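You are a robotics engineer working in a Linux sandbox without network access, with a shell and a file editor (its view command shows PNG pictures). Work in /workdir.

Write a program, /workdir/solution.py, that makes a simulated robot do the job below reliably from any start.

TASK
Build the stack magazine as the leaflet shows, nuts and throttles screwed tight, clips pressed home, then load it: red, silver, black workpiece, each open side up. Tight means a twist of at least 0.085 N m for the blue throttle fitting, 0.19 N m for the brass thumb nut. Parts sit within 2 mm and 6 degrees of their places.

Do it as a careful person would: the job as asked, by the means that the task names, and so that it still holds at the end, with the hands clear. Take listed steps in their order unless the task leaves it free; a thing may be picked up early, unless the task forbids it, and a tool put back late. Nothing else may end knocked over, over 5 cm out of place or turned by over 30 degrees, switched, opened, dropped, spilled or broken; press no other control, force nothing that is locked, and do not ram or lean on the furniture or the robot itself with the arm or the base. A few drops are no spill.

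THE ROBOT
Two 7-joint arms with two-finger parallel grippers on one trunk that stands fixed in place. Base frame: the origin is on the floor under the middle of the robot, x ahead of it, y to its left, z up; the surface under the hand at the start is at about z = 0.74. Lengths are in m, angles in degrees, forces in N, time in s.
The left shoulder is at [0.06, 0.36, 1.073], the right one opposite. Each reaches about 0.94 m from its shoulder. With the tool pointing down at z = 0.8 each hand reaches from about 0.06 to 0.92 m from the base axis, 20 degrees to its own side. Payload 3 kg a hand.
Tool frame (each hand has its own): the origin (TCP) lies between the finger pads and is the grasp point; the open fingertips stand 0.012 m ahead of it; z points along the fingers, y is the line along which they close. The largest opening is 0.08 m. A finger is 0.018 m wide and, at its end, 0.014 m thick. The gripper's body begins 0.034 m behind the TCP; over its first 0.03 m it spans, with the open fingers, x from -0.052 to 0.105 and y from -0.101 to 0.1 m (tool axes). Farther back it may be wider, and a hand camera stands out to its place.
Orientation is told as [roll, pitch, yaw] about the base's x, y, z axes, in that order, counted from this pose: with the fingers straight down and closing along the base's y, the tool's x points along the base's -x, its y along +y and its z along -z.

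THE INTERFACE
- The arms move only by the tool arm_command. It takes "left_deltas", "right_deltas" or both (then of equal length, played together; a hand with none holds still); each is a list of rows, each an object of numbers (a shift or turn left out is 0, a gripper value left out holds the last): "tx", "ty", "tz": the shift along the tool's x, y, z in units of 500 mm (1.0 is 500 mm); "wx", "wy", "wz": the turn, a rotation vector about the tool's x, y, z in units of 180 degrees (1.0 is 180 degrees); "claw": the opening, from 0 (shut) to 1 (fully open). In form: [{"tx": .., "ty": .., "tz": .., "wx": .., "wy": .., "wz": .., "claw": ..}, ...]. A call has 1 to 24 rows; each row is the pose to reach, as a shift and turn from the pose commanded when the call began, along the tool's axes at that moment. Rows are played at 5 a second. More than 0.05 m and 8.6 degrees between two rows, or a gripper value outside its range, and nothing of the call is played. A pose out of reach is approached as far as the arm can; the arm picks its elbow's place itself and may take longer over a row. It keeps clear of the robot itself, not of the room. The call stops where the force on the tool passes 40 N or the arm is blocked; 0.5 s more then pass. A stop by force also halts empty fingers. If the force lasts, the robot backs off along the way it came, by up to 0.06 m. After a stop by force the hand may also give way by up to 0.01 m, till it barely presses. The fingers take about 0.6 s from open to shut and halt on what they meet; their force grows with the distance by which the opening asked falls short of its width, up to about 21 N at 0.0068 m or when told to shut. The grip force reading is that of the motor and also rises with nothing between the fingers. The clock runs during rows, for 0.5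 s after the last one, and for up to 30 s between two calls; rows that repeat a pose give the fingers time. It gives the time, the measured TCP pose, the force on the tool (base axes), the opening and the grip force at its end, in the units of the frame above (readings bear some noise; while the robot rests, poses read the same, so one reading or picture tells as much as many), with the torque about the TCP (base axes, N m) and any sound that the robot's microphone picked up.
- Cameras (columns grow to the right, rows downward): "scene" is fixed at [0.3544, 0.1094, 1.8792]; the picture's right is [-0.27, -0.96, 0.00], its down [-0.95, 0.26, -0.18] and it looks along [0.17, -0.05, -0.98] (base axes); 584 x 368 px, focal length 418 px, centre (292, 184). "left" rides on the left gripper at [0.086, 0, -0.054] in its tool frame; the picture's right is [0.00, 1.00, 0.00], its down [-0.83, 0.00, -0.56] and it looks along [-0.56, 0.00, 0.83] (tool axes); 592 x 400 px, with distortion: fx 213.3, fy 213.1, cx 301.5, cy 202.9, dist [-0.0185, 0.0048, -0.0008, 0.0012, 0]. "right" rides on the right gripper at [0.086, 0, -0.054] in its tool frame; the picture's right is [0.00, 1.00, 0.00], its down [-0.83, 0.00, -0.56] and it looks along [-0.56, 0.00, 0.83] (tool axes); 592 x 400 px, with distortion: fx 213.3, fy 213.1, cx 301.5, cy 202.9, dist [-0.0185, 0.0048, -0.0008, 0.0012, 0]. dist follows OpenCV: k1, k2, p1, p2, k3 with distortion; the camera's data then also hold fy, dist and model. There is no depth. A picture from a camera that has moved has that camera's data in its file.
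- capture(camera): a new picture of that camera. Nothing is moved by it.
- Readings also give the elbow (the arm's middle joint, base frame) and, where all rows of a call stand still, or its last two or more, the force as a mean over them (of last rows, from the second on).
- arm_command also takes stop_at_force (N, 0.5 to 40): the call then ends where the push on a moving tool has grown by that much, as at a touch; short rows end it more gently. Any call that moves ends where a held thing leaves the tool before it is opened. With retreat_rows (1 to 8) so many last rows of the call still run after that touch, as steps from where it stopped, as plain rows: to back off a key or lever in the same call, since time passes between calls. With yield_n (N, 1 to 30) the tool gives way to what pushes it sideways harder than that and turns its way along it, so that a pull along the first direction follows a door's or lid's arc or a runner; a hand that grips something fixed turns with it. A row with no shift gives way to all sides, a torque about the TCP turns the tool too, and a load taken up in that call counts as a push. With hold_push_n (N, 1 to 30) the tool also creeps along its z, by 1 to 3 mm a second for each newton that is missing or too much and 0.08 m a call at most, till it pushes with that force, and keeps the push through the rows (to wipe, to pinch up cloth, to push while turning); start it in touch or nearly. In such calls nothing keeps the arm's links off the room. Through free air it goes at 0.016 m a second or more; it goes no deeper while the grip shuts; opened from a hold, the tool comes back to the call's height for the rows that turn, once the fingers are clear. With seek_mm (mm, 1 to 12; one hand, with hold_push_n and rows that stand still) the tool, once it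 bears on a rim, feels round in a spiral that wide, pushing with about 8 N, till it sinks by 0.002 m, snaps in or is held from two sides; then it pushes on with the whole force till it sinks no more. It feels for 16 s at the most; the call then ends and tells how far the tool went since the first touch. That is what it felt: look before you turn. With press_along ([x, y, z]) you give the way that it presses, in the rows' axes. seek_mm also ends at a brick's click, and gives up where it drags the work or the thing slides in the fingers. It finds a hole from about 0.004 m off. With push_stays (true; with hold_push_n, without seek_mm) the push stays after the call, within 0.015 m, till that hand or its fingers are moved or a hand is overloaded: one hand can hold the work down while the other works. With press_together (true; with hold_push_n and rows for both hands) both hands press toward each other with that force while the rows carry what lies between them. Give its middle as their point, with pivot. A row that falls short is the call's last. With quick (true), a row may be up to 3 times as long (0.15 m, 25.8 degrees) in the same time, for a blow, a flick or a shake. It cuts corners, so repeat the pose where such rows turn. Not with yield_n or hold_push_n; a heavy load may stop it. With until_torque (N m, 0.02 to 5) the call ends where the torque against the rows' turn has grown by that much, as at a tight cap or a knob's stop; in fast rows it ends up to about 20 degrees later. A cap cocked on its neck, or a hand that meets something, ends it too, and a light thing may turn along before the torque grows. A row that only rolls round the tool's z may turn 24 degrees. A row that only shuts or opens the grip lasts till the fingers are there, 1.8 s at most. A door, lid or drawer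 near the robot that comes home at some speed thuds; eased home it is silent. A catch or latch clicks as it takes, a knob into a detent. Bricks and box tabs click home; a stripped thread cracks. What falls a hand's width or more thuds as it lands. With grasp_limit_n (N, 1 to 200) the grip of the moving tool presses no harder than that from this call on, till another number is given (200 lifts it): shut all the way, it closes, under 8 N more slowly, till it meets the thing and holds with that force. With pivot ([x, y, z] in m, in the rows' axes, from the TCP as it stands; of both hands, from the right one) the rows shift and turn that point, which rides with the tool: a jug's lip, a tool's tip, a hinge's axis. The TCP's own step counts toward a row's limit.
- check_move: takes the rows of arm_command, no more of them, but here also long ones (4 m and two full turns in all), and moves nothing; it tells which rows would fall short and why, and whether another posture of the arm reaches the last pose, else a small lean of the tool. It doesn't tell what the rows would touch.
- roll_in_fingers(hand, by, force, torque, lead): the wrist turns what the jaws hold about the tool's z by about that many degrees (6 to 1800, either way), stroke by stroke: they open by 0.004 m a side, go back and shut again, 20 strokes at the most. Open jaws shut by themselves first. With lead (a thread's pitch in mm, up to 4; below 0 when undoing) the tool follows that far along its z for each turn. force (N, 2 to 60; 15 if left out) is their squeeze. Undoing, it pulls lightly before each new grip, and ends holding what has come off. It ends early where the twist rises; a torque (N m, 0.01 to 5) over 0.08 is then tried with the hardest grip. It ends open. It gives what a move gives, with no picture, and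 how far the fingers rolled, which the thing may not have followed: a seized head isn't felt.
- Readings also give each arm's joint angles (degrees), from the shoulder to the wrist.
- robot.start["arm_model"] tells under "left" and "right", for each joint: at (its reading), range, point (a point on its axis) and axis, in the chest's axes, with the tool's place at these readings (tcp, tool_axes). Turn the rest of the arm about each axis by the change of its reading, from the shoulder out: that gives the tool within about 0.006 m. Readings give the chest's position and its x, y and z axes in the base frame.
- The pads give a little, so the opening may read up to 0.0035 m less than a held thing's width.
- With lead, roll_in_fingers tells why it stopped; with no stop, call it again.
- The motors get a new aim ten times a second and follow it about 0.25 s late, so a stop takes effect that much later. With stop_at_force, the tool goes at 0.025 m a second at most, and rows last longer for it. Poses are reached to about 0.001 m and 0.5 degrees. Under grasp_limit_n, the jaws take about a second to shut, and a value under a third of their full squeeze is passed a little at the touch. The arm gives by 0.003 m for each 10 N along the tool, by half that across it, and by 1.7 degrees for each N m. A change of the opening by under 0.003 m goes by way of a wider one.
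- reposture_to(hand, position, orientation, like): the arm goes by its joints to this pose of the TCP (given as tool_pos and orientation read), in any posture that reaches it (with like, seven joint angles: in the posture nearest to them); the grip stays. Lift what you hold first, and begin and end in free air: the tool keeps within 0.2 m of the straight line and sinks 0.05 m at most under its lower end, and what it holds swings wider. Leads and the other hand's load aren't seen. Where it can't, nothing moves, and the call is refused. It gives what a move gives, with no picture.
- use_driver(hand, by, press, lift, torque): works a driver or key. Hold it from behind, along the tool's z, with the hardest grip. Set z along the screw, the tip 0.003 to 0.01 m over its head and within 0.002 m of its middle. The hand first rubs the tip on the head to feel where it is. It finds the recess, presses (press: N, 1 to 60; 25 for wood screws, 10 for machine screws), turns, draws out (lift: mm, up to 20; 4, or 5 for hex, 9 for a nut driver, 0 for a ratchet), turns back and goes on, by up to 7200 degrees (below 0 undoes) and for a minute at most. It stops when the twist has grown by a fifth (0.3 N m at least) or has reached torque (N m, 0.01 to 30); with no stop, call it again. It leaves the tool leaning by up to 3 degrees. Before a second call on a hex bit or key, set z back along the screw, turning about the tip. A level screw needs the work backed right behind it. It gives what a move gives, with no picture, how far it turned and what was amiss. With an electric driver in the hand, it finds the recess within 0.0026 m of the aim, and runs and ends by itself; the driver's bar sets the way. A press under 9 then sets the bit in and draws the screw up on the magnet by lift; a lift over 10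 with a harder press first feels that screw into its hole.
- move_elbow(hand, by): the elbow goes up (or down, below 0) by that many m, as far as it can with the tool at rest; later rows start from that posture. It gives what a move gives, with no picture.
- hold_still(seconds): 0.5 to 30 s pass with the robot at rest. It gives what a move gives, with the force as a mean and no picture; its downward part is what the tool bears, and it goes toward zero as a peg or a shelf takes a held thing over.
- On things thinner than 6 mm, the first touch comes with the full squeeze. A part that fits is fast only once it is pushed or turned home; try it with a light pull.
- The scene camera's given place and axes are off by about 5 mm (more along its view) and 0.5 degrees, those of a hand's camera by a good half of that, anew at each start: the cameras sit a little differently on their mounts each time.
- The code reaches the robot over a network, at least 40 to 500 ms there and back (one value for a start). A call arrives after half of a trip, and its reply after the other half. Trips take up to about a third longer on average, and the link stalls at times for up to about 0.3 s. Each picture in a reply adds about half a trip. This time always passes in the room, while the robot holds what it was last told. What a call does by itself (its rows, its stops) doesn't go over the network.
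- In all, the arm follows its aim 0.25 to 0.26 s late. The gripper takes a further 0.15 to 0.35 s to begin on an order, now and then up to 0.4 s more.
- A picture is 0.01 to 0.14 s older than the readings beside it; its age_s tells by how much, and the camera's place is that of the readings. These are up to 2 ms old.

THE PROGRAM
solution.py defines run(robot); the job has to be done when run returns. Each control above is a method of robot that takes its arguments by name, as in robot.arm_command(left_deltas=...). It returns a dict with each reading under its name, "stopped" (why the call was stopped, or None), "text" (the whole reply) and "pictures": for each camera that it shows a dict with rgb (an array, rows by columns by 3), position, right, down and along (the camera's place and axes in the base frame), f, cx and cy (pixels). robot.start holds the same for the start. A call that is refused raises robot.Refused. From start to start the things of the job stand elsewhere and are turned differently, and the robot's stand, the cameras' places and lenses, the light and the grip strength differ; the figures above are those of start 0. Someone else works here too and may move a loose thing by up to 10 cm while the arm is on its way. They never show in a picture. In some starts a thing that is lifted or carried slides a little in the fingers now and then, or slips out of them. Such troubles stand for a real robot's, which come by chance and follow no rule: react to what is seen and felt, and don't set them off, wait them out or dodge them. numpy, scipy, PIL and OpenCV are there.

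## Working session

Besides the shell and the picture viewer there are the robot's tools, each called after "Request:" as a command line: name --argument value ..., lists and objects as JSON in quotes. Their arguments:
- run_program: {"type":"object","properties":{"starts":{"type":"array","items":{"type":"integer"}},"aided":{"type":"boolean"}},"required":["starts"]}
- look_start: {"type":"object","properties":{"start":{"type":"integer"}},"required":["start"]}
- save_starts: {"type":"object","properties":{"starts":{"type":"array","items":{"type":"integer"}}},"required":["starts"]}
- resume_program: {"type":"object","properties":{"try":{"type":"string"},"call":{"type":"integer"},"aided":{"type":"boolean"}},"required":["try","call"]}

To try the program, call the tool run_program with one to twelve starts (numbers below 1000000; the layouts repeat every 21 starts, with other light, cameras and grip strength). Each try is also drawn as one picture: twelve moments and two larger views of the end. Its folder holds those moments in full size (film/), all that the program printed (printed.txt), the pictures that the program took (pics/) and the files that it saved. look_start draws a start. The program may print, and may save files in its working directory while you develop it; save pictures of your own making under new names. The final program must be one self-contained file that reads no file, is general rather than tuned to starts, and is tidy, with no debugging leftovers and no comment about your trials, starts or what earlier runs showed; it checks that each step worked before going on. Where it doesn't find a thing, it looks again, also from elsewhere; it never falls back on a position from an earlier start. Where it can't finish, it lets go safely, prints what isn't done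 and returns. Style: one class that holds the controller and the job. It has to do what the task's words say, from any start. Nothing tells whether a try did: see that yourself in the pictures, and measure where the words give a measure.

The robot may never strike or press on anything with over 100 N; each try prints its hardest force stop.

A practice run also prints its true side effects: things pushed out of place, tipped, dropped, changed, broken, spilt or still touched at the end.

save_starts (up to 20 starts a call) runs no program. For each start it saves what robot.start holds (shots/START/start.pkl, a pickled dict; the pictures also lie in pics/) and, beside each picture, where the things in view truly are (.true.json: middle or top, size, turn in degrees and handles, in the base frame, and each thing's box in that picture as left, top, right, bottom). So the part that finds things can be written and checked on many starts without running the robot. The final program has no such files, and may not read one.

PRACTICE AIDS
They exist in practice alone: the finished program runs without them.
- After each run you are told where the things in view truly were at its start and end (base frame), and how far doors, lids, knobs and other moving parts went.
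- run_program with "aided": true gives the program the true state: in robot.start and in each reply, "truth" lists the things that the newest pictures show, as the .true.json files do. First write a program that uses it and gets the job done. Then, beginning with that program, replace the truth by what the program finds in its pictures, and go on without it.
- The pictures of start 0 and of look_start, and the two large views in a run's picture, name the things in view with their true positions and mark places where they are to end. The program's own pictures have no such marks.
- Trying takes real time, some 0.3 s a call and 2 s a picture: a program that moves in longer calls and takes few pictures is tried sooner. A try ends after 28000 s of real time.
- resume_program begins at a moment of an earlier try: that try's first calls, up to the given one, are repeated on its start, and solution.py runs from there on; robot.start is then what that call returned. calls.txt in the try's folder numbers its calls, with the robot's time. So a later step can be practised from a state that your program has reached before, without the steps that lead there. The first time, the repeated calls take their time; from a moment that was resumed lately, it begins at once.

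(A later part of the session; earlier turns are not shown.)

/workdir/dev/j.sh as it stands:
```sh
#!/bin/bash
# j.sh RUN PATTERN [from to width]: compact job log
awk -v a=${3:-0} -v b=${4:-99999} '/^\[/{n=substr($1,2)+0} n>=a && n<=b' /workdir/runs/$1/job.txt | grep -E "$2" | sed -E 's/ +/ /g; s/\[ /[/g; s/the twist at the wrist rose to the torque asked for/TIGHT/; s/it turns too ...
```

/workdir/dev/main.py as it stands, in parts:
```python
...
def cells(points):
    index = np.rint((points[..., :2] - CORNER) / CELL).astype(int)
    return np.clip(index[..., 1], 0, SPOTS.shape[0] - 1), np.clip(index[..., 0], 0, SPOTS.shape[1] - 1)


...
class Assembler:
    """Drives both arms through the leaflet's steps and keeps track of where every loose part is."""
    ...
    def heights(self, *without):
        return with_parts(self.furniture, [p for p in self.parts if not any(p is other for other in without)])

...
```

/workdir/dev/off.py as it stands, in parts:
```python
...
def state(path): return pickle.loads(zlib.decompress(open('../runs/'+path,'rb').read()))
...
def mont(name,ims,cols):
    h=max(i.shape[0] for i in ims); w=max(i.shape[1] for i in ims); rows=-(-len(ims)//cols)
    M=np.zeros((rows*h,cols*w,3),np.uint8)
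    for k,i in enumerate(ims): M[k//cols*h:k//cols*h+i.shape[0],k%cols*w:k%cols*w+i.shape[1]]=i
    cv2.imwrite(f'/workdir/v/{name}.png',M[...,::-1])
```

Request:
run_program --starts '[15,16,17,18,19,10]' --aided true

```text
start 15: the program ran to its end; ended at 120 s after 50 calls; force stops 0; side effects: none; picture: runs/019_start15/film.png
truly, at the start (base frame, m): feeder base plate middle [0.746, -0.021, 0.771], turned -91.0 degrees; gold guide rail middle [0.718, 0.275, 0.753], turned -102.0 degrees; gold guide rail middle [0.856, 0.313, 0.753], turned 92.0 degrees; white pusher middle [0.501, 0.231, 0.751], turned 125.0 degrees; orange link pin middle [0.626, -0.155, 0.756], turned -123.0 degrees; red end stop middle [0.792, 0.278, 0.756], turned 84.0 degrees; blue tube bridge middle [0.856, -0.306, 0.75], turned -9.0 degrees; clear magazine tube middle [0.554, -0.267, 0.775], turned 18.0 degrees; red workpiece middle [0.471, -0.123, 0.752], turned 45.0 degrees; silver workpiece middle [0.635, 0.05, 0.752], turned -98.0 degrees; black workpiece middle [0.519, -0.395, 0.752], turned 84.0 degrees; push cylinder middle [0.606, 0.257, 0.751], turned 110.0 degrees; blue throttle fitting middle [0.471, 0.051, 0.757], turned 170.0 degrees; blue throttle fitting middle [0.634, -0.008, 0.757], turned -108.0 degrees; black reed switch middle [0.545, -0.067, 0.772], turned -90.0 degrees; black reed switch middle [0.545, -0.113, 0.772], turned -90.0 degrees
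truly, at the end (base frame, m): feeder base plate middle [0.746, -0.021, 0.771], turned -91.0 degrees; gold guide rail middle [0.716, -0.101, 0.767], turned 89.0 degrees; gold guide rail middle [0.856, 0.313, 0.753], turned 92.0 degrees; orange link pin middle [0.626, -0.155, 0.756], turned -123.0 degrees; red end stop middle [0.792, 0.278, 0.756], turned 84.0 degrees; blue tube bridge middle [0.856, -0.306, 0.75], turned -9.0 degrees; clear magazine tube middle [0.554, -0.267, 0.775], turned 18.0 degrees; red workpiece middle [0.471, -0.123, 0.752], turned 45.0 degrees; black workpiece middle [0.519, -0.395, 0.752], turned 84.0 degrees; push cylinder middle [0.606, 0.257, 0.751], turned 110.0 degrees; blue throttle fitting middle [0.471, 0.051, 0.757], turned 170.0 degrees; blue throttle fitting middle [0.634, -0.008, 0.757], turned -108.0 degrees; black reed switch middle [0.545, -0.067, 0.772], turned -90.0 degrees; black reed switch middle [0.545, -0.113, 0.772], turned -90.0 degrees; green light sensor middle [0.54, 0.344, 0.752], turned 175.0 degrees; brass thumb nut middle [0.617, -0.061, 0.751], turned 132.0 degrees
9, in next_move
    raise RuntimeError(f"no hand can get at the {step.name}")
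RuntimeError: no hand can get at the rail

start 16: the program ran to its end; ended at 148 s after 64 calls; force stops 0; side effects: none; picture: runs/019_start16/film.png
truly, at the start (base frame, m): feeder base plate middle [0.74, -0.049, 0.771], turned -91.0 degrees; gold guide rail middle [0.752, 0.228, 0.753], turned -106.0 degrees; gold guide rail middle [0.91, 0.235, 0.753], turned 174.0 degrees; white pusher middle [0.584, 0.118, 0.751], turned -61.0 degrees; orange link pin middle [0.861, 0.112, 0.756], turned -31.0 degrees; red end stop middle [0.649, -0.069, 0.756], turned -18.0 degrees; blue tube bridge middle [0.788, -0.352, 0.75], turned -84.0 degrees; clear magazine tube middle [0.667, -0.296, 0.775], turned -17.0 degrees; red workpiece middle [0.885, -0.483, 0.752], turned 142.0 degrees; silver workpiece middle [0.528, -0.263, 0.752], turned -12.0 degrees; black workpiece middle [0.603, -0.399, 0.752], turned -90.0 degrees; push cylinder middle [0.589, 0.248, 0.751], turned -38.0 degrees; blue throttle fitting middle [0.524, 0.002, 0.757], turned -58.0 degrees; blue throttle fitting middle [0.644, 0.017, 0.757], turned 166.0 degrees; black reed switch middle [0.58, -0.125, 0.772], turned -91.0 degrees; black reed switch middle [0.579, -0.171, 0.772], turned -91.0 degrees
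truly, at the end (base frame, m): feeder base plate middle [0.74, -0.049, 0.771], turned -91.0 degrees; gold guide rail middle [0.726, 0.231, 0.748], turned -101.0 degrees; gold guide rail middle [0.709, -0.129, 0.767], turned 89.0 degrees; white pusher middle [0.584, 0.118, 0.751], turned -61.0 degrees; orange link pin middle [0.861, 0.112, 0.756], turned -31.0 degrees; red end stop middle [0.649, -0.069, 0.756], turned -18.0 degrees; blue tube bridge middle [0.788, -0.352, 0.75], turned -84.0 degrees; clear magazine tube middle [0.667, -0.296, 0.775], turned -17.0 degrees; red workpiece middle [0.885, -0.483, 0.752], turned 142.0 degrees; silver workpiece middle [0.528, -0.263, 0.752], turned -12.0 degrees; black workpiece middle [0.603, -0.399, 0.752], turned -90.0 degrees; push cylinder middle [0.589, 0.248, 0.751], turned -38.0 degrees; blue throttle fitting middle [0.524, 0.002, 0.757], turned -58.0 degrees; black reed switch middle [0.58, -0.125, 0.772], turned -91.0 degrees; black reed switch middle [0.579, -0.171, 0.772], turned -91.0 degrees; green light sensor middle [0.513, -0.059, 0.752], turned -165.0 degrees
9, in next_move
    raise RuntimeError(f"no hand can get at the {step.name}")
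RuntimeError: no hand can get at the rail

start 17: the program ran to its end; ended at 799 s after 296 calls; force stops 0; side effects: none; picture: runs/019_start17/film.png
truly, at the start (base frame, m): feeder base plate middle [0.75, -0.025, 0.771], turned -90.0 degrees; gold guide rail middle [0.696, 0.352, 0.753], turned 9.0 degrees; gold guide rail middle [0.855, 0.278, 0.753], turned -88.0 degrees; white pusher middle [0.762, 0.245, 0.751], turned -66.0 degrees; orange link pin middle [0.527, -0.143, 0.756], turned 144.0 degrees; red end stop middle [0.531, -0.022, 0.756], turned -35.0 degrees; blue tube bridge middle [0.848, -0.382, 0.75], turned 22.0 degrees; clear magazine tube middle [0.729, -0.289, 0.775], turned 168.0 degrees; red workpiece middle [0.56, -0.362, 0.752], turned -129.0 degrees; silver workpiece middle [0.557, -0.207, 0.752], turned -1.0 degrees; black workpiece middle [0.634, -0.365, 0.752], turned -129.0 degrees; push cylinder middle [0.663, 0.178, 0.751], turned -90.0 degrees; blue throttle fitting middle [0.867, 0.149, 0.757], turned 175.0 degrees; blue throttle fitting middle [0.65, -0.085, 0.757], turned -106.0 degrees; black reed switch middle [0.595, -0.067, 0.772], turned -90.0 degrees; black reed switch middle [0.595, -0.113, 0.772], turned -90.0 degrees
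truly, at the end (base frame, m): feeder base plate middle [0.746, 0.017, 0.771], turned -91.0 degrees; gold guide rail middle [0.716, -0.063, 0.767], turned -91.0 degrees; gold guide rail middle [0.774, -0.064, 0.767], turned -90.0 degrees; white pusher middle [0.762, 0.249, 0.751], turned -66.0 degrees; orange link pin middle [0.527, -0.143, 0.756], turned 144.0 degrees; red end stop middle [0.531, -0.022, 0.756], turned -35.0 degrees; blue tube bridge middle [0.745, -0.063, 0.791], turned 90.0 degrees; clear magazine tube middle [0.729, -0.289, 0.775], turned 168.0 degrees; red workpiece middle [0.56, -0.362, 0.752], turned -129.0 degrees; silver workpiece middle [0.557, -0.207, 0.752], turned -1.0 degrees; black workpiece middle [0.634, -0.365, 0.752], turned -129.0 degrees; push cylinder middle [0.663, 0.178, 0.751], turned -90.0 degrees; blue throttle fitting middle [0.867, 0.149, 0.757], turned 175.0 degrees; blue throttle fitting middle [0.65, -0.085, 0.757], turned -106.0 degrees; black reed switch middle [0.595, -0.067, 0.772], turned -90.0 degrees; black reed switch middle [0.595, -0.113, 0.772], turned -90.0 degrees

start 18: the program ran to its end; ended at 808 s after 338 calls; force stops 0; side effects: none; picture: runs/019_start18/film.png
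truly, at the start (base frame, m): feeder base plate middle [0.719, -0.066, 0.771], turned -90.0 degrees; gold guide rail middle [0.928, 0.252, 0.753], turned 107.0 degrees; gold guide rail middle [0.799, 0.227, 0.753], turned -97.0 degrees; white pusher middle [0.68, 0.194, 0.751], turned -78.0 degrees; orange link pin middle [0.487, -0.382, 0.756], turned 80.0 degrees; red end stop middle [0.621, 0.301, 0.756], turned 146.0 degrees; blue tube bridge middle [0.881, -0.373, 0.75], turned -2.0 degrees; clear magazine tube middle [0.72, -0.42, 0.775], turned 70.0 degrees; red workpiece middle [0.758, -0.5, 0.752], turned 16.0 degrees; silver workpiece middle [0.573, -0.365, 0.752], turned 39.0 degrees; black workpiece middle [0.595, -0.284, 0.752], turned 109.0 degrees; push cylinder middle [0.566, 0.187, 0.751], turned -137.0 degrees; blue throttle fitting middle [0.454, 0.26, 0.757], turned 163.0 degrees; blue throttle fitting middle [0.807, 0.075, 0.757], turned 176.0 degrees; black reed switch middle [0.518, -0.157, 0.772], turned -81.0 degrees; black reed switch middle [0.526, -0.202, 0.772], turned -81.0 degrees
truly, at the end (base frame, m): feeder base plate middle [0.716, -0.066, 0.771], turned -90.0 degrees; gold guide rail middle [0.745, -0.146, 0.767], turned 90.0 degrees; gold guide rail middle [0.686, -0.146, 0.767], turned -90.0 degrees; white pusher middle [0.68, 0.194, 0.751], turned -78.0 degrees; red end stop middle [0.621, 0.301, 0.756], turned 146.0 degrees; blue tube bridge middle [0.715, -0.147, 0.791], turned 90.0 degrees; clear magazine tube middle [0.72, -0.42, 0.775], turned 70.0 degrees; red workpiece middle [0.758, -0.5, 0.752], turned 16.0 degrees; silver workpiece middle [0.573, -0.365, 0.752], turned 39.0 degrees; black workpiece middle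 [0.595, -0.284, 0.752], turned 109.0 degrees; push cylinder middle [0.566, 0.187, 0.751], turned -137.0 degrees; blue throttle fitting middle [0.454, 0.26, 0.757], turned 163.0 degrees; blue throttle fitting middle [0.807, 0.075, 0.757], turned 176.0 degrees; black reed switch middle [0.518, -0.157, 0.772], turned -81.0 degrees; black reed switch middle [0.526, -0.202, 0.772], turned -81.0 degrees; green light sensor middle [0.565, 0.081, 0.752], turned -148.0 degrees

start 19: the program ran to its end; ended at 244 s after 116 calls; force stops 0; side effects: none; picture: runs/019_start19/film.png
truly, at the start (base frame, m): feeder base plate middle [0.756, -0.003, 0.771], turned -91.0 degrees; gold guide rail middle [0.942, 0.332, 0.753], turned 106.0 degrees; gold guide rail middle [0.641, 0.427, 0.753], turned -11.0 degrees; white pusher middle [0.864, 0.303, 0.751], turned -82.0 degrees; orange link pin middle [0.679, 0.111, 0.756], turned -116.0 degrees; red end stop middle [0.524, 0.108, 0.756], turned 102.0 degrees; blue tube bridge middle [0.838, -0.323, 0.75], turned 134.0 degrees; clear magazine tube middle [0.684, -0.261, 0.775], turned 143.0 degrees; red workpiece middle [0.663, -0.185, 0.752], turned -12.0 degrees; silver workpiece middle [0.605, -0.262, 0.752], turned 58.0 degrees; black workpiece middle [0.576, -0.187, 0.752], turned 110.0 degrees; push cylinder middle [0.643, 0.313, 0.751], turned 131.0 degrees; blue throttle fitting middle [0.652, 0.028, 0.757], turned 166.0 degrees; blue throttle fitting middle [0.533, 0.308, 0.757], turned -94.0 degrees; black reed switch middle [0.595, -0.017, 0.772], turned -90.0 degrees; black reed switch middle [0.595, -0.063, 0.772], turned -90.0 degrees
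truly, at the end (base frame, m): feeder base plate middle [0.754, -0.002, 0.771], turned -91.0 degrees; gold guide rail middle [0.98, 0.313, 0.753], turned 55.0 degrees; gold guide rail middle [0.723, -0.081, 0.767], turned -91.0 degrees; white pusher middle [0.56, 0.201, 0.751], turned -150.0 degrees; red end stop middle [0.524, 0.108, 0.756], turned 102.0 degrees; blue tube bridge middle [0.838, -0.323, 0.75], turned 134.0 degrees; clear magazine tube middle [0.684, -0.261, 0.775], turned 143.0 degrees; red workpiece middle [0.663, -0.185, 0.752], turned -12.0 degrees; silver workpiece middle [0.605, -0.262, 0.752], turned 58.0 degrees; black workpiece middle [0.576, -0.187, 0.752], turned 110.0 degrees; push cylinder middle [0.643, 0.313, 0.751], turned 131.0 degrees; blue throttle fitting middle [0.652, 0.028, 0.757], turned 166.0 degrees; black reed switch middle [0.595, -0.017, 0.772], turned -90.0 degrees; black reed switch middle [0.595, -0.063, 0.772], turned -90.0 degrees; brass thumb nut middle [0.84, -0.17, 0.751], turned -99.0 degrees; brass thumb nut middle [0.524, 0.016, 0.751], turned 3.0 degrees
9, in next_move
    raise RuntimeError(f"no hand can get at the {step.name}")
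RuntimeError: no hand can get at the rail

start 10: the program ran to its end; ended at 856 s after 404 calls; force stops 0; side effects: sf rail1 is still touched; picture: runs/019_start10/film.png
truly, at the start (base frame, m): feeder base plate middle [0.588, 0.037, 0.771], turned 93.0 degrees; gold guide rail middle [0.59, 0.341, 0.753], turned -100.0 degrees; gold guide rail middle [0.76, 0.372, 0.753], turned -115.0 degrees; white pusher middle [0.46, 0.417, 0.751], turned -164.0 degrees; orange link pin middle [0.388, -0.349, 0.756], turned -26.0 degrees; red end stop middle [0.479, 0.203, 0.756], turned 93.0 degrees; blue tube bridge middle [0.63, -0.249, 0.75], turned -89.0 degrees; clear magazine tube middle [0.526, -0.245, 0.775], turned 66.0 degrees; red workpiece middle [0.714, -0.301, 0.752], turned -77.0 degrees; silver workpiece middle [0.421, -0.182, 0.752], turned 40.0 degrees; black workpiece middle [0.379, -0.279, 0.752], turned 168.0 degrees; push cylinder middle [0.394, 0.283, 0.751], turned -75.0 degrees; blue throttle fitting middle [0.473, 0.058, 0.757], turned 166.0 degrees; blue throttle fitting middle [0.686, 0.301, 0.757], turned 179.0 degrees; black reed switch middle [0.408, -0.024, 0.772], turned -88.0 degrees; black reed switch middle [0.41, -0.07, 0.772], turned -88.0 degrees
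truly, at the end (base frame, m): feeder base plate middle [0.588, 0.037, 0.771], turned 93.0 degrees; gold guide rail middle [0.608, 0.193, 0.767], turned -112.0 degrees; gold guide rail middle [0.56, -0.053, 0.903], turned -180.0 degrees; white pusher middle [0.46, 0.417, 0.751], turned -164.0 degrees; orange link pin middle [0.388, -0.349, 0.756], turned -26.0 degrees; red end stop middle [0.479, 0.203, 0.756], turned 93.0 degrees; blue tube bridge middle [0.63, -0.249, 0.75], turned -89.0 degrees; clear magazine tube middle [0.526, -0.245, 0.775], turned 66.0 degrees; red workpiece middle [0.714, -0.301, 0.752], turned -77.0 degrees; silver workpiece middle [0.421, -0.182, 0.752], turned 40.0 degrees; black workpiece middle [0.379, -0.279, 0.752], turned 168.0 degrees; push cylinder middle [0.394, 0.283, 0.751], turned -75.0 degrees; blue throttle fitting middle [0.473, 0.058, 0.757], turned 166.0 degrees; blue throttle fitting middle [0.686, 0.301, 0.757], turned 179.0 degrees; green light sensor middle [0.483, 0.297, 0.752], turned -7.0 degrees; brass thumb nut middle [0.332, -0.172, 0.751], turned -7.0 degrees
truly, parts that move: left hand button slides from 0 (shut) to 4 (open) mm: -0 at the start, -0 to -0 on the way, -0 at the end
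n line_up
    raise RuntimeError(f"the {step.name} could not be lined up")
RuntimeError: the rail could not be lined up
```

```bash
cd /workdir/dev; for r in 17 18; do echo $r; ./j.sh 019_start$r 'proof|roll|^\[[0-9]+\] (t|lean|deeper)|!' 0 99999 170; done
```

```text
17
[116] lean 0.0
[120] roll 1080.0 7 [717.3 -67. 813.5]
[120] t 388.4
[121] !reach ['far as the arm can: row 13 (row 13: joint 7 at its end (1 is at the shoulder); short by 0.0 m and 4.0 degrees)']
[122] !reach ['s far as the arm can: row 1 (row 1: joint 7 at its end (1 is at the shoulder); short by 0.0 m and 6.0 degrees)']
[123] roll 340.0 3 [721. -78. 812.4] the grip shut on nothing
[123] t 456.0
[124] !stop row 9 (right hand): the held thing left the tool
[129] proof 120 12 0.2 [0.9 0.9 0. -0.1 -0. 120.4] base 0.02 m [0.03, 0.01, 0.02, 0.02] F [-1.2, -3.1, 1.4] grip 34.6 0.0 t 468.0
[137] proof 120 12 0.2 [0.5 0. -0.4 0.1 -0.1 120.2] base -0.03 m [0.01, 0.01, -0.01, 0.01] F [-0.2, 0.0, 1.0] grip 34.5 .0001 t 485.9
[145] proof 120 12 0.2 [0.3 -0.3 0.3 -0.2 0.3 120.3] base -0.03 m [0.01, -0.01, 0.01, 0.03] F [-0.3, -0.2, 0.5] grip 34.5 0.0 t 503.4
[153] proof 120 12 0.2 [0.1 -0.2 -1.1 -0.2 -0.1 120.4] base 0.0 m [-0.02, 0.0, 0.01, 0.02] F [-0.5, 0.2, 0.1] grip 35.2 .0002 t 520.8
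[161] proof 120 12 0.2 [0.2 -0.5 0.7 -0.4 -0.5 120.2] base 0.01 m [0.02, 0.03, 0.01, 0.01] F [0.2, -1.0, -0.4] grip 35.0 .0001 t 538.2
[169] proof 120 12 0.2 [-1. -1. -0.4 -0.3 -0.1 120.4] base -0.03 m [-0.02, 0.01, 0.0, -0.01] F [-0.6, 0.6, 0.5] grip 35.2 0.0 t 555.5
[177] proof 120 12 0.2 [-0.9 0. -0.2 -0.5 -0.2 120.2] base 0.0 m [0.01, 0.03, -0.03, 0.01] F [0.1, 0.0, -1.7] grip 34.9 0.0 t 572.7
[185] proof 120 12 0.2 [1.2 -0.3 -0.2 0.1 -0. 120.3] base 0.01 m [0.04, 0.03, -0.03, -0.02] F [0.4, -0.9, -0.8] grip 35.1 0.0 t 590.1
[193] proof 120 12 0.2 [-0.1 0.2 -1.2 0.4 -0.4 120. ] base 0.02 m [-0.03, 0.0, 0.01, 0.01] F [0.7, 0.3, 0.1] grip 34.7 .0001 t 607.6
[201] proof 120 12 0.2 [-0.4 0.3 0.1 0.2 -0.4 120.3] base -0.01 m [0.01, -0.03, 0.0, 0.01] F [0.5, 1.0, 0.2] grip 34.9 0.0 t 624.7
[210] proof 30 3 0.19 [-0.3 -0.3 0.6 0.1 -0.3 30.1] base 0.0 m [0.01, -0.01, 0.0, -0.02] F [0.4, -0.6, 0.8] grip 35.0 0.0 t 643.7
[218] proof 30 3 0.21 [-0.1 -0.5 0.5 0.1 0.2 30. ] base -0.03 m [-0.01, -0.02, 0.0, 0.03] F [-0.2, 0.2, 0.4] grip 34.3 0.0 t 657.9
[226] proof 30 3 0.23 [0.3 -0.3 1. 0.1 -0.2 29.9] base -0.02 m [0.01, 0.03, 0.0, -0.01] F [0.5, 0.7, 0.2] grip 35.0 0.0 t 671.9
[234] proof 30 3 0.26 [0.3 0.5 -0.1 -0.3 0.2 30.1] base -0.01 m [-0.02, 0.0, -0.02, 0.0] F [-0.7, -0.5, -0.8] grip 34.2 .0003 t 685.9
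[242] proof 30 3 None [-0.4 -1.3 -0.1 0.1 0.3 29.7] base -0.01 m [0.04, -0.04, 0.0, -0.01] F [0.0, 0.9, -0.9] grip 34.8 0.0 t 700.2
[250] proof 48 12 None [-0.4 -0.2 -1. -0.1 0.1 48.5] base -0.01 m [-0.02, -0.03, -0.04, 0.01] F [-0.5, 0.0, 0.0] grip 35.0 .0003 t 713.5
[258] proof 30 3 0.21 [0. -0.4 0.8 0.1 0.2 30.2] base 0.03 m [0.0, 0.01, 0.0, 0.01] F [-0.2, -0.5, 0.0] grip 34.5 0.0 t 728.3
[266] proof 30 3 0.19 [-0.2 -0. -0.3 -0.3 -0.3 29.9] base 0.01 m [0.03, -0.01, 0.0, -0.02] F [0.2, -0.7, 0.8] grip 34.8 0.0 t 742.3
[270] roll 0.0 0 [716.3 -66. 815. ] the jaws are shut, and hold nothing
[272] roll 0.0 0 [716.3 -66. 816. ] the jaws are shut, and hold nothing
[273] deeper -.0021998565608037923
[278] proof 30 3 None [0.1 -0.3 0.3 0. -0.2 30.3] base 0.0 m [-0.03, 0.01, 0.0, -0.02] F [0.2, 0.1, 0.0] grip 34.6 .0002 t 764.0
[285] proof 30 3 0.23 [0.7 -0.4 0.1 0.1 -0. 30. ] base -0.02 m [-0.01, 0.01, -0.01, -0.01] F [-0.3, -0.1, 0.3] grip 35.0 .0002 t 776.9
[296] !located plate [745.6 17. 740. ] -91 ['[745.6 17. 740. ] -91 m0.68 s0.53 c0.89', '[790.7 20.5 740. ] -74 m0.31 s0.11 c0.46', '[932.2 -49.3 740. ] 93 m0.34 s0.17 c0.
[296] !plate plate s0.53 c0.89 d [-2.6 2.2 0. -0. 0. 0.7]
18
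[55] !not picked gap 27.1
[61] !not picked gap 27.6
[67] !not picked gap 26.8
[73] !not picked gap 27.5
[79] !not picked gap 27.1
[85] !not picked gap 27.5
[91] !not picked gap 27.5
[97] !not picked gap 26.5
[164] lean 0.0
[168] roll 1080.0 7 [686.6 -109.6 813.5]
[168] t 468.5
[169] !reach ['far as the arm can: row 14 (row 14: joint 7 at its end (1 is at the shoulder); short by 0.0 m and 4.0 degrees)']
[170] !reach ['s far as the arm can: row 1 (row 1: joint 7 at its end (1 is at the shoulder); short by 0.0 m and 6.0 degrees)']
[171] roll 880.0 6 [688.3 -107.2 814.6]
[171] t 541.7
[172] !reach ['s far as the arm can: row 4 (row 4: joint 7 at its end (1 is at the shoulder); short by 0.0 m and 5.0 degrees)']
[174] !reach [' far as the arm can: row 1 (row 1: joint 7 at its end (1 is at the shoulder); short by 0.0 m and 12.0 degrees)']
[177] proof 120 12 0.2 [0. 0. 0. 0. 0. -0.1] base 0.01 m [0.02, 0.06, -0.01, 0.03] F [3.0, -3.7, 0.4] grip 24.2 0.0241 t 551.5
[180] !reach ['s far as the arm can: row 1 (row 1: joint 7 at its end (1 is at the shoulder); short by 0.0 m and 6.0 degrees)']
[182] !reach [' far as the arm can: row 1 (row 1: joint 7 at its end (1 is at the shoulder); short by 0.0 m and 12.0 degrees)']
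[185] proof 120 12 0.2 [0. 0. 0. 0.1 0. -0. ] base 0.02 m [0.01, 0.01, 0.03, -0.02] F [1.7, -1.3, 0.4] grip 24.0 0.0236 t 562.6
[188] !reach ['s far as the arm can: row 1 (row 1: joint 7 at its end (1 is at the shoulder); short by 0.0 m and 6.0 degrees)']
[190] !reach [' far as the arm can: row 1 (row 1: joint 7 at its end (1 is at the shoulder); short by 0.0 m and 12.0 degrees)']
[193] proof 120 12 0.2 [0. 0. 0. 0.1 0. -0. ] base 0.0 m [0.01, 0.0, 0.01, 0.0] F [0.7, -1.6, -0.8] grip 24.0 0.0239 t 572.8
[196] !reach ['s far as the arm can: row 1 (row 1: joint 7 at its end (1 is at the shoulder); short by 0.0 m and 6.0 degrees)']
[198] !reach [' far as the arm can: row 1 (row 1: joint 7 at its end (1 is at the shoulder); short by 0.0 m and 12.0 degrees)']
[201] proof 120 12 0.2 [0. -0. 0. 0. 0. -0.1] base -0.01 m [0.04, 0.03, 0.01, 0.03] F [0.8, -0.8, -0.6] grip 24.2 0.0239 t 583.0
[204] !reach ['s far as the arm can: row 1 (row 1: joint 7 at its end (1 is at the shoulder); short by 0.0 m and 6.0 degrees)']
[206] !reach [' far as the arm can: row 1 (row 1: joint 7 at its end (1 is at the shoulder); short by 0.0 m and 12.0 degrees)']
[209] proof 120 12 0.2 [0. 0. 0. 0. 0. -0.1] base -0.01 m [-0.03, 0.0, 0.02, 0.0] F [1.5, -1.8, 0.0] grip 24.1 0.0239 t 593.2
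[212] !reach ['s far as the arm can: row 1 (row 1: joint 7 at its end (1 is at the shoulder); short by 0.0 m and 6.0 degrees)']
[214] !reach [' far as the arm can: row 1 (row 1: joint 7 at its end (1 is at the shoulder); short by 0.0 m and 12.0 degrees)']
[217] proof 120 12 0.2 [0. 0. 0. 0. -0. -0.] base 0.0 m [0.02, -0.03, -0.01, 0.03] F [-0.5, -0.4, 0.0] grip 24.3 0.0238 t 603.5
[220] !reach ['s far as the arm can: row 1 (row 1: joint 7 at its end (1 is at the shoulder); short by 0.0 m and 6.0 degrees)']
[222] !reach [' far as the arm can: row 1 (row 1: joint 7 at its end (1 is at the shoulder); short by 0.0 m and 12.0 degrees)']
[225] proof 120 12 0.2 [-0. -0. 0. -0. 0. 0.] base 0.02 m [-0.01, 0.01, 0.03, 0.01] F [0.1, 0.3, -0.9] grip 24.1 0.0238 t 613.7
[228] !reach ['s far as the arm can: row 1 (row 1: joint 7 at its end (1 is at the shoulder); short by 0.0 m and 6.0 degrees)']
[230] !reach [' far as the arm can: row 1 (row 1: joint 7 at its end (1 is at the shoulder); short by 0.0 m and 12.0 degrees)']
[233] proof 120 12 0.2 [0. 0. 0. -0. 0. 0.] base 0.05 m [-0.01, -0.02, 0.02, 0.02] F [0.4, 1.3, 0.4] grip 23.4 0.0236 t 623.9
[236] !reach ['far as the arm can: row 1 (row 1: joint 7 at its end (1 is at the shoulder); short by .001 m and 6.0 degrees)']
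[238] !reach [' far as the arm can: row 1 (row 1: joint 7 at its end (1 is at the shoulder); short by 0.0 m and 12.0 degrees)']
[241] proof 120 12 0.2 [0. 0. 0. 0. 0. -0.1] base 0.0 m [0.02, -0.02, 0.03, 0.03] F [1.8, -1.1, 0.8] grip 23.6 0.024 t 634.3
[244] !reach ['s far as the arm can: row 1 (row 1: joint 7 at its end (1 is at the shoulder); short by 0.0 m and 6.0 degrees)']
[246] !reach [' far as the arm can: row 1 (row 1: joint 7 at its end (1 is at the shoulder); short by 0.0 m and 12.0 degrees)']
[249] proof 120 12 0.2 [0.1 0.1 0. 0.1 0. -0. ] base 0.01 m [-0.02, 0.02, 0.02, 0.0] F [0.5, -1.2, 0.0] grip 24.3 0.0236 t 644.3
[252] !reach ['s far as the arm can: row 1 (row 1: joint 7 at its end (1 is at the shoulder); short by 0.0 m and 6.0 degrees)']
[253] !reach ['s far as the arm can: row 1 (row 1: joint 7 at its end (1 is at the shoulder); short by 0.0 m and 6.0 degrees)']
[255] !reach ['s far as the arm can: row 1 (row 1: joint 7 at its end (1 is at the shoulder); short by 0.0 m and 3.0 degrees)']
[258] proof 30 3 0.19 [-0. 0. 0. 0. 0. -0.1] base 0.0 m [0.03, 0.02, 0.02, 0.05] F [0.0, 0.6, 0.6] grip 24.2 0.0236 t 655.4
[261] !reach ['s far as the arm can: row 1 (row 1: joint 7 at its end (1 is at the shoulder); short by 0.0 m and 6.0 degrees)']
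[263] !reach ['s far as the arm can: row 1 (row 1: joint 7 at its end (1 is at the shoulder); short by 0.0 m and 3.0 degrees)']
[266] proof 30 3 0.21 [0. 0. 0. 0. 0. -0.1] base -0.01 m [0.01, 0.02, 0.02, 0.04] F [-0.8, 0.1, 0.6] grip 24.0 0.024 t 665.6
[269] !reach ['s far as the arm can: row 1 (row 1: joint 7 at its end (1 is at the shoulder); short by 0.0 m and 5.0 degrees)']
[271] !reach ['s far as the arm can: row 1 (row 1: joint 7 at its end (1 is at the shoulder); short by 0.0 m and 3.0 degrees)']
[274] proof 30 3 0.23 [0.1 0.1 0. 0.1 0. -0. ] base 0.0 m [0.05, 0.03, 0.01, 0.01] F [-0.4, -0.8, -0.5] grip 24.1 0.0233 t 675.9
[277] !reach ['s far as the arm can: row 1 (row 1: joint 7 at its end (1 is at the shoulder); short by 0.0 m and 6.0 degrees)']
[279] !reach ['s far as the arm can: row 1 (row 1: joint 7 at its end (1 is at the shoulder); short by 0.0 m and 3.0 degrees)']
[282] proof 30 3 0.26 [0. 0. 0. 0.1 0. -0.1] base 0.02 m [0.01, 0.01, -0.02, 0.05] F [0.7, -0.4, 0.7] grip 23.6 0.0238 t 686.0
[285] !reach ['far as the arm can: row 1 (row 1: joint 7 at its end (1 is at the shoulder); short by .001 m and 6.0 degrees)']
[287] !reach ['s far as the arm can: row 1 (row 1: joint 7 at its end (1 is at the shoulder); short by 0.0 m and 3.0 degrees)']
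[290] proof 30 3 None [0.1 -0.1 0. 0. 0. -0. ] base -0.04 m [0.03, -0.01, 0.05, -0.02] F [0.2, 0.4, 0.4] grip 24.6 0.0236 t 696.6
[293] !reach ['s far as the arm can: row 1 (row 1: joint 7 at its end (1 is at the shoulder); short by 0.0 m and 6.0 degrees)']
[295] !reach [' far as the arm can: row 1 (row 1: joint 7 at its end (1 is at the shoulder); short by 0.0 m and 12.0 degrees)']
[298] proof 48 12 None [0.1 -0.1 0. 0. -0.1 0. ] base 0.0 m [0.05, 0.02, 0.04, 0.03] F [-0.8, 0.1, 0.4] grip 23.9 0.0235 t 706.9
[301] !reach ['s far as the arm can: row 1 (row 1: joint 7 at its end (1 is at the shoulder); short by 0.0 m and 6.0 degrees)']
[303] !reach ['s far as the arm can: row 1 (row 1: joint 7 at its end (1 is at the shoulder); short by 0.0 m and 3.0 degrees)']
[306] proof 30 3 0.21 [0. -0.1 0. -0.1 0. -0. ] base -0.01 m [-0.01, 0.0, 0.02, 0.01] F [0.4, 0.1, -0.2] grip 23.4 0.0238 t 717.3
[309] !reach ['s far as the arm can: row 1 (row 1: joint 7 at its end (1 is at the shoulder); short by 0.0 m and 6.0 degrees)']
[311] !reach ['s far as the arm can: row 1 (row 1: joint 7 at its end (1 is at the shoulder); short by 0.0 m and 3.0 degrees)']
[314] proof 30 3 0.19 [-0. -0. 0. -0.1 0. -0.1] base -0.06 m [0.02, 0.03, -0.02, 0.0] F [0.0, -0.5, -0.6] grip 23.4 0.0242 t 727.6
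[317] !reach ['s far as the arm can: row 1 (row 1: joint 7 at its end (1 is at the shoulder); short by 0.0 m and 6.0 degrees)']
[318] roll 200.0 3 [685.8 -106.9 813.4]
[320] roll 27.0 2 [687.2 -109.5 815.3] TIGHT
[321] deeper -.0017999620268166483
[326] proof 30 3 None [-0.2 0.6 -0.1 0.1 -0. 29.7] base 0.0 m [0.08, 0.01, -0.05, 0.01] F [-3.7, -1.9, 0.8] grip 23.7 0.0241 t 788.3
[330] !stop row 5 (right hand): the torque grew by the amount asked
[333] proof 30 3 0.23 STOP [0.2 0.4 -0.3 -0.1 -0. 11.8] base -0.06 m [-0.1, -0.1, -0.01, 0.06] F [-0.3, -1.4, 1.1] grip 24.1 0.0239 t 800.3
```

```bash
cd /workdir/dev; for r in 15 16 19; do echo $r; ./j.sh 019_start$r '^\[' 0 99999 190 | grep -v '== 1 rail t.*XX' | head -42; done
```

```text
15
[32] survey lost: [] plate [746.1 -21.1 740. ] -91
[32] == 0 rail t=53
[32] plan rail [718.4 274.8 740. ] 78 l lean 10 x 0 slant 0 cost 8
[35] see rail s0.87 c0.97 d [0.1 -0.2 -0. -0. 0. -0. ]
[40] picked gap 15.9
[43] held rail s0.84 c0.98 d [0.6 -0. 0.1 -0. -0.1 -0.2]
[43] plate plate s0.70 c0.98 d [0.4 0.1 -0. -0. -0. -0.1]
[46] release off [-0. -0.1 0.2]
[50] plate plate s0.74 c0.99 d [-0.2 -0.2 0. 0. -0. -0. ]
[50] inspect rail s0.87 c0.99 #1 d [-0.1 0.3 -0.1 -0.1 -0.1 -0.1]
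[50] == 1 rail t=120
[50] !! next_move no hand can get at the rail
[50] == 1 rail t=120
[50] !! next_move no hand can get at the rail
[50] == 1 rail t=120
[50] !! next_move no hand can get at the rail
[50] == 1 rail t=120
[50] !! next_move no hand can get at the rail
[50] == 1 rail t=120
[50] !! next_move no hand can get at the rail
[50] == 1 rail t=120
[50] !! next_move no hand can get at the rail
[50] !!!CRASH Traceback (most recent call last):
[50] end 1 sim 119.5 real 190
16
[32] survey lost: [] plate [740.1 -49.2 740. ] -91
[32] == 0 rail t=56
[32] plan rail [751.7 228.3 740. ] 74 l lean 20 x 0 slant 0 cost 10
[35] see rail s0.85 c0.98 d [0.3 -0. 0. -0. 0. -0.1]
[40] !! call the rail slipped out of the fingers
[40] == 0 rail t=104
[46] !located rail [712.8 233.9 747.7] 79 tilt 89 ['[712.8 233.9 747.7] 79 tilt 89 m0.94 s0.86 c1.00', '[726.7 231.4 740. ] 79 m0.73 s0.23 c0.96', '[716.9 223.8 740. ] 76 m0.62 s0.09 c0.88']
[46] plan rail [909.6 235.4 740. ] 174 l lean 20 x -25 slant 0 cost 16
[48] see rail s0.86 c0.99 d [0.4 0.4 0. 0. 0. -0. ]
[53] picked gap 15.9
[56] held rail s0.82 c0.89 d [0.6 -0.3 0.6 -0. -0.1 -0.2]
[56] plate plate s0.73 c0.99 d [0.8 -0.2 0. 0. -0. 0. ]
[60] seek [[-.0003, .0005, -0.0453]] sank
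[60] release off [0.2 0.3 0.3]
[64] plate plate s0.70 c0.98 d [-0.1 -0. 0. 0. 0. 0. ]
[64] inspect rail s0.90 c1.00 d [-0.3 0.2 -0.1 0. -0.4 -0.3]
[64] == 1 rail t=148
[64] !! next_move no hand can get at the rail
[64] == 1 rail t=148
[64] !! next_move no hand can get at the rail
[64] == 1 rail t=148
[64] !! next_move no hand can get at the rail
[64] == 1 rail t=148
[64] !! next_move no hand can get at the rail
[64] == 1 rail t=148
[64] !! next_move no hand can get at the rail
[64] == 1 rail t=148
[64] !! next_move no hand can get at the rail
[64] !!!CRASH Traceback (most recent call last):
[64] end 1 sim 147.5 real 205
19
[32] survey lost: [] plate [755.5 -3. 740. ] -91
[32] == 0 rail t=53
[32] plan rail [641.2 427. 740. ] 169 l lean 10 x 0 slant 0 cost 7
[35] see rail s0.88 c0.98 d [-0.2 0. 0. 0. 0. -0.2]
[40] picked gap 15.9
[43] held rail s0.79 c0.98 d [0.9 0.1 0.4 0.1 -0.2 -0. ]
[43] plate plate s0.72 c0.99 d [0.4 1. 0. -0. -0. 0. ]
[47] seek [[-.0031, .0011, .0002]] sank
[47] release off [-3.2 1.4 0.4]
[51] plate plate s0.78 c0.98 d [-0.8 -1.9 -0. 0. -0. -0.6]
[51] inspect rail s0.88 c0.98 d [-0.6 -0.1 -0. -0.1 -0.4 -0.2]
[51] == 1 rail t=123
[51] plan rail [942. 331.9 740. ] 106 l lean 20 x -45 slant 27 cost 59 -> [580. 200. 740.] 30
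[53] see rail s0.84 c0.98 d [-0.1 0.2 0. 0. -0. -0. ]
[57] !not picked gap 27.4
[57] plan rail [941.9 331.7 740. ] 106 l lean 20 x -45 slant 27 cost 59 -> [580. 200. 740.] 30
[59] see rail s0.83 c0.98 #1 d [0.5 -0.4 0. 0. -0. -0.4]
[63] !not picked gap 27.3
[63] plan rail [942.1 332.4 740. ] 105 l lean 10 x -66 slant 27 cost 59 -> [580. 200. 740.] 30
[65] see rail s0.85 c0.98 d [-0.4 -0.9 -0. -0. -0. -0.7]
[69] !not picked gap 26.8
[69] plan rail [943.1 332.2 740. ] 105 l lean 10 x -66 slant 27 cost 61 -> [580. 200. 740.] 30
[71] see rail s0.82 c0.98 d [-0.8 -0. -0. -0. 0. -1.4]
[75] !not picked gap 26.6
[75] plan rail [943.3 331.4 740. ] 103 l lean 20 x -45 slant 40 cost 62 -> [580. 200. 740.] 30
[77] see rail s0.91 c0.97 d [-0.2 0.4 0. -0. 0. -1.2]
[83] !not picked gap 54.7
[83] plan rail [943. 331.1 740. ] 102 l lean 30 x -66 slant 31 cost 66 -> [600. 200. 740.] 30
[85] see rail s0.85 c1.00 #1 d [-0.7 0.4 -0. 0. -0. 144.4]
[85] !not picked gap 79.6
[85] plan pusher [864.9 303.8 740. ] -81 l lean 10 x 11 slant 0 cost 77 -> [560. 200. 740.] -150
[87] see pusher s0.65 c0.92 d [0.2 -0.7 -0. 0. -0. -0.1]
[92] picked gap 73.5
[94] held pusher s0.58 c1.00 d [0.1 1.1 0.4 -0.5 -0.1 -0.2]
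[99] plan rail [942.7 330.4 740. ] -114 l lean 30 x -25 slant 40 cost 56 -> [520. -140. 740.] 90
[102] see rail s0.84 c0.99 d [0.2 -0.1 -0. 0. 0. -0.1]
[108] !not picked gap 55.2
[108] plan rail [942.6 330.2 740. ] -114 l lean 30 x -25 slant 40 cost 56 -> [520. -140. 740.] 90
[110] !unseen rail s0.35 c0.47 #1 d [9.3 22.6 -0. 0. -0. 168.5]
[110] !not picked gap 79.9
[116] !located rail [979.2 312.3 740. ] 55 ['[979.2 312.3 740. ] 55 m0.82 s0.92 c0.99', '[969.7 319.6 753.4] 61 tilt 92 m0.63 s0.46 c0.98', '[960.8 324.6 748.3] 57 tilt 93 m0.63 s0.23 c0.65'
[116] !! next_move no hand can get at the rail
```

```bash
cd /workdir/dev; ./j.sh 019_start10 'plan|!|==|picked' 0 99999 170 | head -50; ./j.sh 019_start18 'plan|picked' 50 130 170; cat > p1.py <<'E'
from off import *
import glob
def topmap(A,area=(.3,1.1,-.62,.68),s=1,extra=()):
    H=A.heights(); x0,x1,y0,y1=area
    im=np.dstack([np.clip(255-H*2500,40,255)]*3).astype(np.uint8); im[A.furniture>0]=(im[A.furniture>0]*[1,.6,.6]).astype(np.uint8); im[(A.free==0)&(H==0)]=(200,200,255)
    for P,c in extra: im[cells(P)]=c
    a,b=cells(np.array([x0,y0])),cells(np.array([x1,y1]))
    im=im[a[0]:b[0],a[1]:b[1]].transpose(1,0,2)[::-1,::-1]
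    return cv2.resize(np.ascontiguousarray(im),None,fx=s,fy=s,interpolation=cv2.INTER_NEAREST)
def load(path):
    A=Assembler(Record(start={})); A.__dict__.update(state(path)); return A
if __name__=='__main__':
    mont('m',[topmap(load(p)) for p in('019_start15/ck_50.pkz','019_start16/ck_64.pkz','019_start18/ck_32.pkz','019_start19/ck_51.pkz')],2)
E
python p1.py
```

```text
[32] == 0 rail t=56
[32] plan rail [589.9 340.9 740. ] 81 l lean 0 x 0 slant 0 cost 2
[40] picked gap 15.9
[41] !stop row 15 (left hand): the held thing left the tool
[41] !! call the rail slipped out of the fingers
[41] == 0 rail t=108
[44] == 1 rail t=110
[44] plan rail [759.4 371.6 740. ] 65 l lean 0 x 0 slant 0 cost 2
[51] picked gap 15.8
[59] !located plate [584.7 36.9 740. ] 95 ['[584.7 36.9 740. ] 95 m0.67 s0.23 c0.71', '[747.5 4. 740. ] 93 m0.46 s0.13 c0.51', '[659.4 137.3 740. ] -153 m0.32 s0.09 c0.42
[59] !plate plate s0.23 c0.71 d [-0.5 -1. 0. -0. -0. -0.9]
[67] !located plate [587. 37.2 740. ] 93 ['[587. 37.2 740. ] 93 m0.67 s0.34 c0.72', '[747.9 9.7 740. ] 93 m0.47 s0.16 c0.51', '[644.5 -107.2 740. ] 175 m0.32 s0.06 c0.27'
[67] !plate plate s0.34 c0.72 d [0.2 -2.4 0. -0. -0. -0.4]
[95] !located plate [585.2 37.1 740. ] 95 ['[585.2 37.1 740. ] 95 m0.66 s0.24 c0.71', '[584.4 37.1 740. ] 95 m0.67 s0.22 c0.71', '[418.3 592.5 740. ] -180 m0.47 s.00 c0.6
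[95] !plate plate s0.24 c0.71 #3 d [-0.3 -2.1 0. -0. -0. -1.2]
[104] !located plate [587.3 37.4 740. ] 93 ['[587.3 37.4 740. ] 93 m0.68 s0.37 c0.73', '[738.9 55.6 740. ] -88 m0.47 s0.14 c0.43', '[646.2 -107.3 740. ] 172 m0.32 s0.06 c
[104] !plate plate s0.37 c0.73 d [0.2 -2.2 0. 0. -0. -0.5]
[104] !! line_up the rail could not be lined up
[112] == 1 rail t=246
[112] plan rail [501.4 -59.1 740. ] -90 r lean 0 x 0 slant 0 cost 3
[116] !neighbours gone ['silver workpiece']
[116] !not picked gap 80.0
[122] !located silver workpiece [421.1 -181.6 740. ] -0 ['[421.1 -181.6 740. ] -0 m1.22 s0.68 c0.83', '[421.5 -181.5 761.3] 164 tilt 178 m1.07 s0.50 c0.80', '[407.9 -182.
[122] plan rail [501.2 -58.1 740. ] -90 r lean 0 x 0 slant 0 cost 3
[129] picked gap 16.0
[137] !located plate [587.8 37.1 740. ] 93 ['[587.8 37.1 740. ] 93 m0.67 s0.42 c0.72', '[740.6 56.9 740. ] -89 m0.45 s0.15 c0.44', '[648.3 -106. 740. ] 175 m0.32 s0.07 c0
[137] !plate plate s0.42 c0.72 d [-0.3 -0.5 0. 0. 0. -0.6]
[145] !located plate [587.9 37.1 740. ] 93 ['[587.9 37.1 740. ] 93 m0.67 s0.41 c0.72', '[744. -14.7 740. ] 90 m0.44 s0.14 c0.44', '[660.5 141.6 740. ] -153 m0.32 s0.10 c0
[145] !plate plate s0.41 c0.72 d [-0. -0.1 0. 0. 0. -0.7]
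[153] !located plate [587.9 37.1 740. ] 93 ['[587.9 37.1 740. ] 93 m0.67 s0.41 c0.72', '[746.1 0.7 740. ] 93 m0.43 s0.12 c0.48', '[648.4 -106.4 740. ] 175 m0.33 s0.06 c0.
[153] !plate plate s0.41 c0.72 d [-0. 0.1 0. 0. 0. -0.7]
[161] !located plate [587.9 37.1 740. ] 93 ['[587.9 37.1 740. ] 93 m0.66 s0.41 c0.73', '[740.6 56.6 740. ] -89 m0.44 s0.15 c0.43', '[660.6 141.7 740. ] -153 m0.32 s0.10 c
[161] !plate plate s0.41 c0.73 d [-0. -0. 0. 0. -0. -0.7]
[161] !! line_up the rail could not be lined up
[169] == 1 rail t=373
[169] plan rail [479.9 -119.9 740. ] 90 r lean 0 x 0 slant 0 cost 2
[176] picked gap 15.6
[204] !located plate [585.1 36.9 740. ] 95 ['[585.1 36.9 740. ] 95 m0.66 s0.24 c0.71', '[584.8 36.9 740. ] 95 m0.66 s0.23 c0.71', '[420.1 502.1 740. ] -180 m0.48 s0.09 c0
[204] !plate plate s0.24 c0.71 #3 d [-0.3 -1.2 0. -0. -0. -1.2]
[210] !reposture left
[217] !located plate [587.1 37.3 740. ] 93 ['[587.1 37.3 740. ] 93 m0.67 s0.35 c0.73', '[748.4 9.5 740. ] 94 m0.46 s0.18 c0.51', '[732.7 187.1 740. ] -86 m0.32 s0.12 c0.3
[217] !plate plate s0.35 c0.73 d [0.2 -2. 0. -0. 0. -0.5]
[225] !located plate [587.8 37.2 740. ] 93 ['[587.8 37.2 740. ] 93 m0.67 s0.42 c0.73', '[750. -3.6 740. ] 94 m0.46 s0.15 c0.52', '[647.4 -106.2 740. ] 175 m0.33 s0.07 c0.
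[225] !plate plate s0.42 c0.73 d [-0.1 -0.7 0. 0. 0. -0.7]
[233] !located plate [588. 37.2 740. ] 93 ['[588. 37.2 740. ] 93 m0.67 s0.42 c0.72', '[745. 1.6 740. ] 90 m0.45 s0.14 c0.47', '[647.9 -106.1 740. ] 175 m0.32 s0.07 c0.27'
[233] !plate plate s0.42 c0.72 d [-0. -0.1 0. 0. 0. -0.7]
[233] !! line_up the rail could not be lined up
[241] == 1 rail t=517
[241] plan rail [500. -59.8 740. ] 90 r lean 0 x 0 slant 0 cost 3
[243] !neighbours gone ['silver workpiece']
[55] !not picked gap 27.1
[55] plan rail [928. 252.6 740. ] 107 l lean 10 x -25 slant 27 cost 41 -> [620. 100. 740.] 90
[61] !not picked gap 27.6
[61] plan rail [928.5 252.4 740. ] 106 l lean 20 x -25 slant 27 cost 41 -> [620. 100. 740.] 90
[67] !not picked gap 26.8
[67] plan rail [929.1 252.5 740. ] 106 l lean 20 x -25 slant 27 cost 42 -> [620. 100. 740.] 90
[73] !not picked gap 27.5
[73] plan rail [930.1 252.5 740. ] 106 l lean 20 x -25 slant 27 cost 42 -> [620. 100. 740.] 90
[79] !not picked gap 27.1
[79] plan rail [931.8 252. 740. ] 105 l lean 20 x -25 slant 27 cost 43 -> [620. 100. 740.] 90
[85] !not picked gap 27.5
[85] plan rail [932.3 252.1 740. ] 105 l lean 20 x -25 slant 27 cost 44 -> [620. 100. 740.] 90
[91] !not picked gap 27.5
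[91] plan rail [934. 251.5 740. ] 105 l lean 20 x -25 slant 27 cost 46 -> [620. 100. 740.] 90
[97] !not picked gap 26.5
[97] plan rail [934.8 252. 740. ] 104 l lean 20 x -25 slant 31 cost 47 -> [620. 100. 740.] 90
[104] picked gap 15.7
[111] plan rail [620.7 99.8 740. ] -90 r lean 0 x 0 slant 0 cost 2
[120] picked gap 16.0
[129] plan bridge [881.6 -374.1 740. ] -2 r lean 20 x 0 slant 0 cost 9
```

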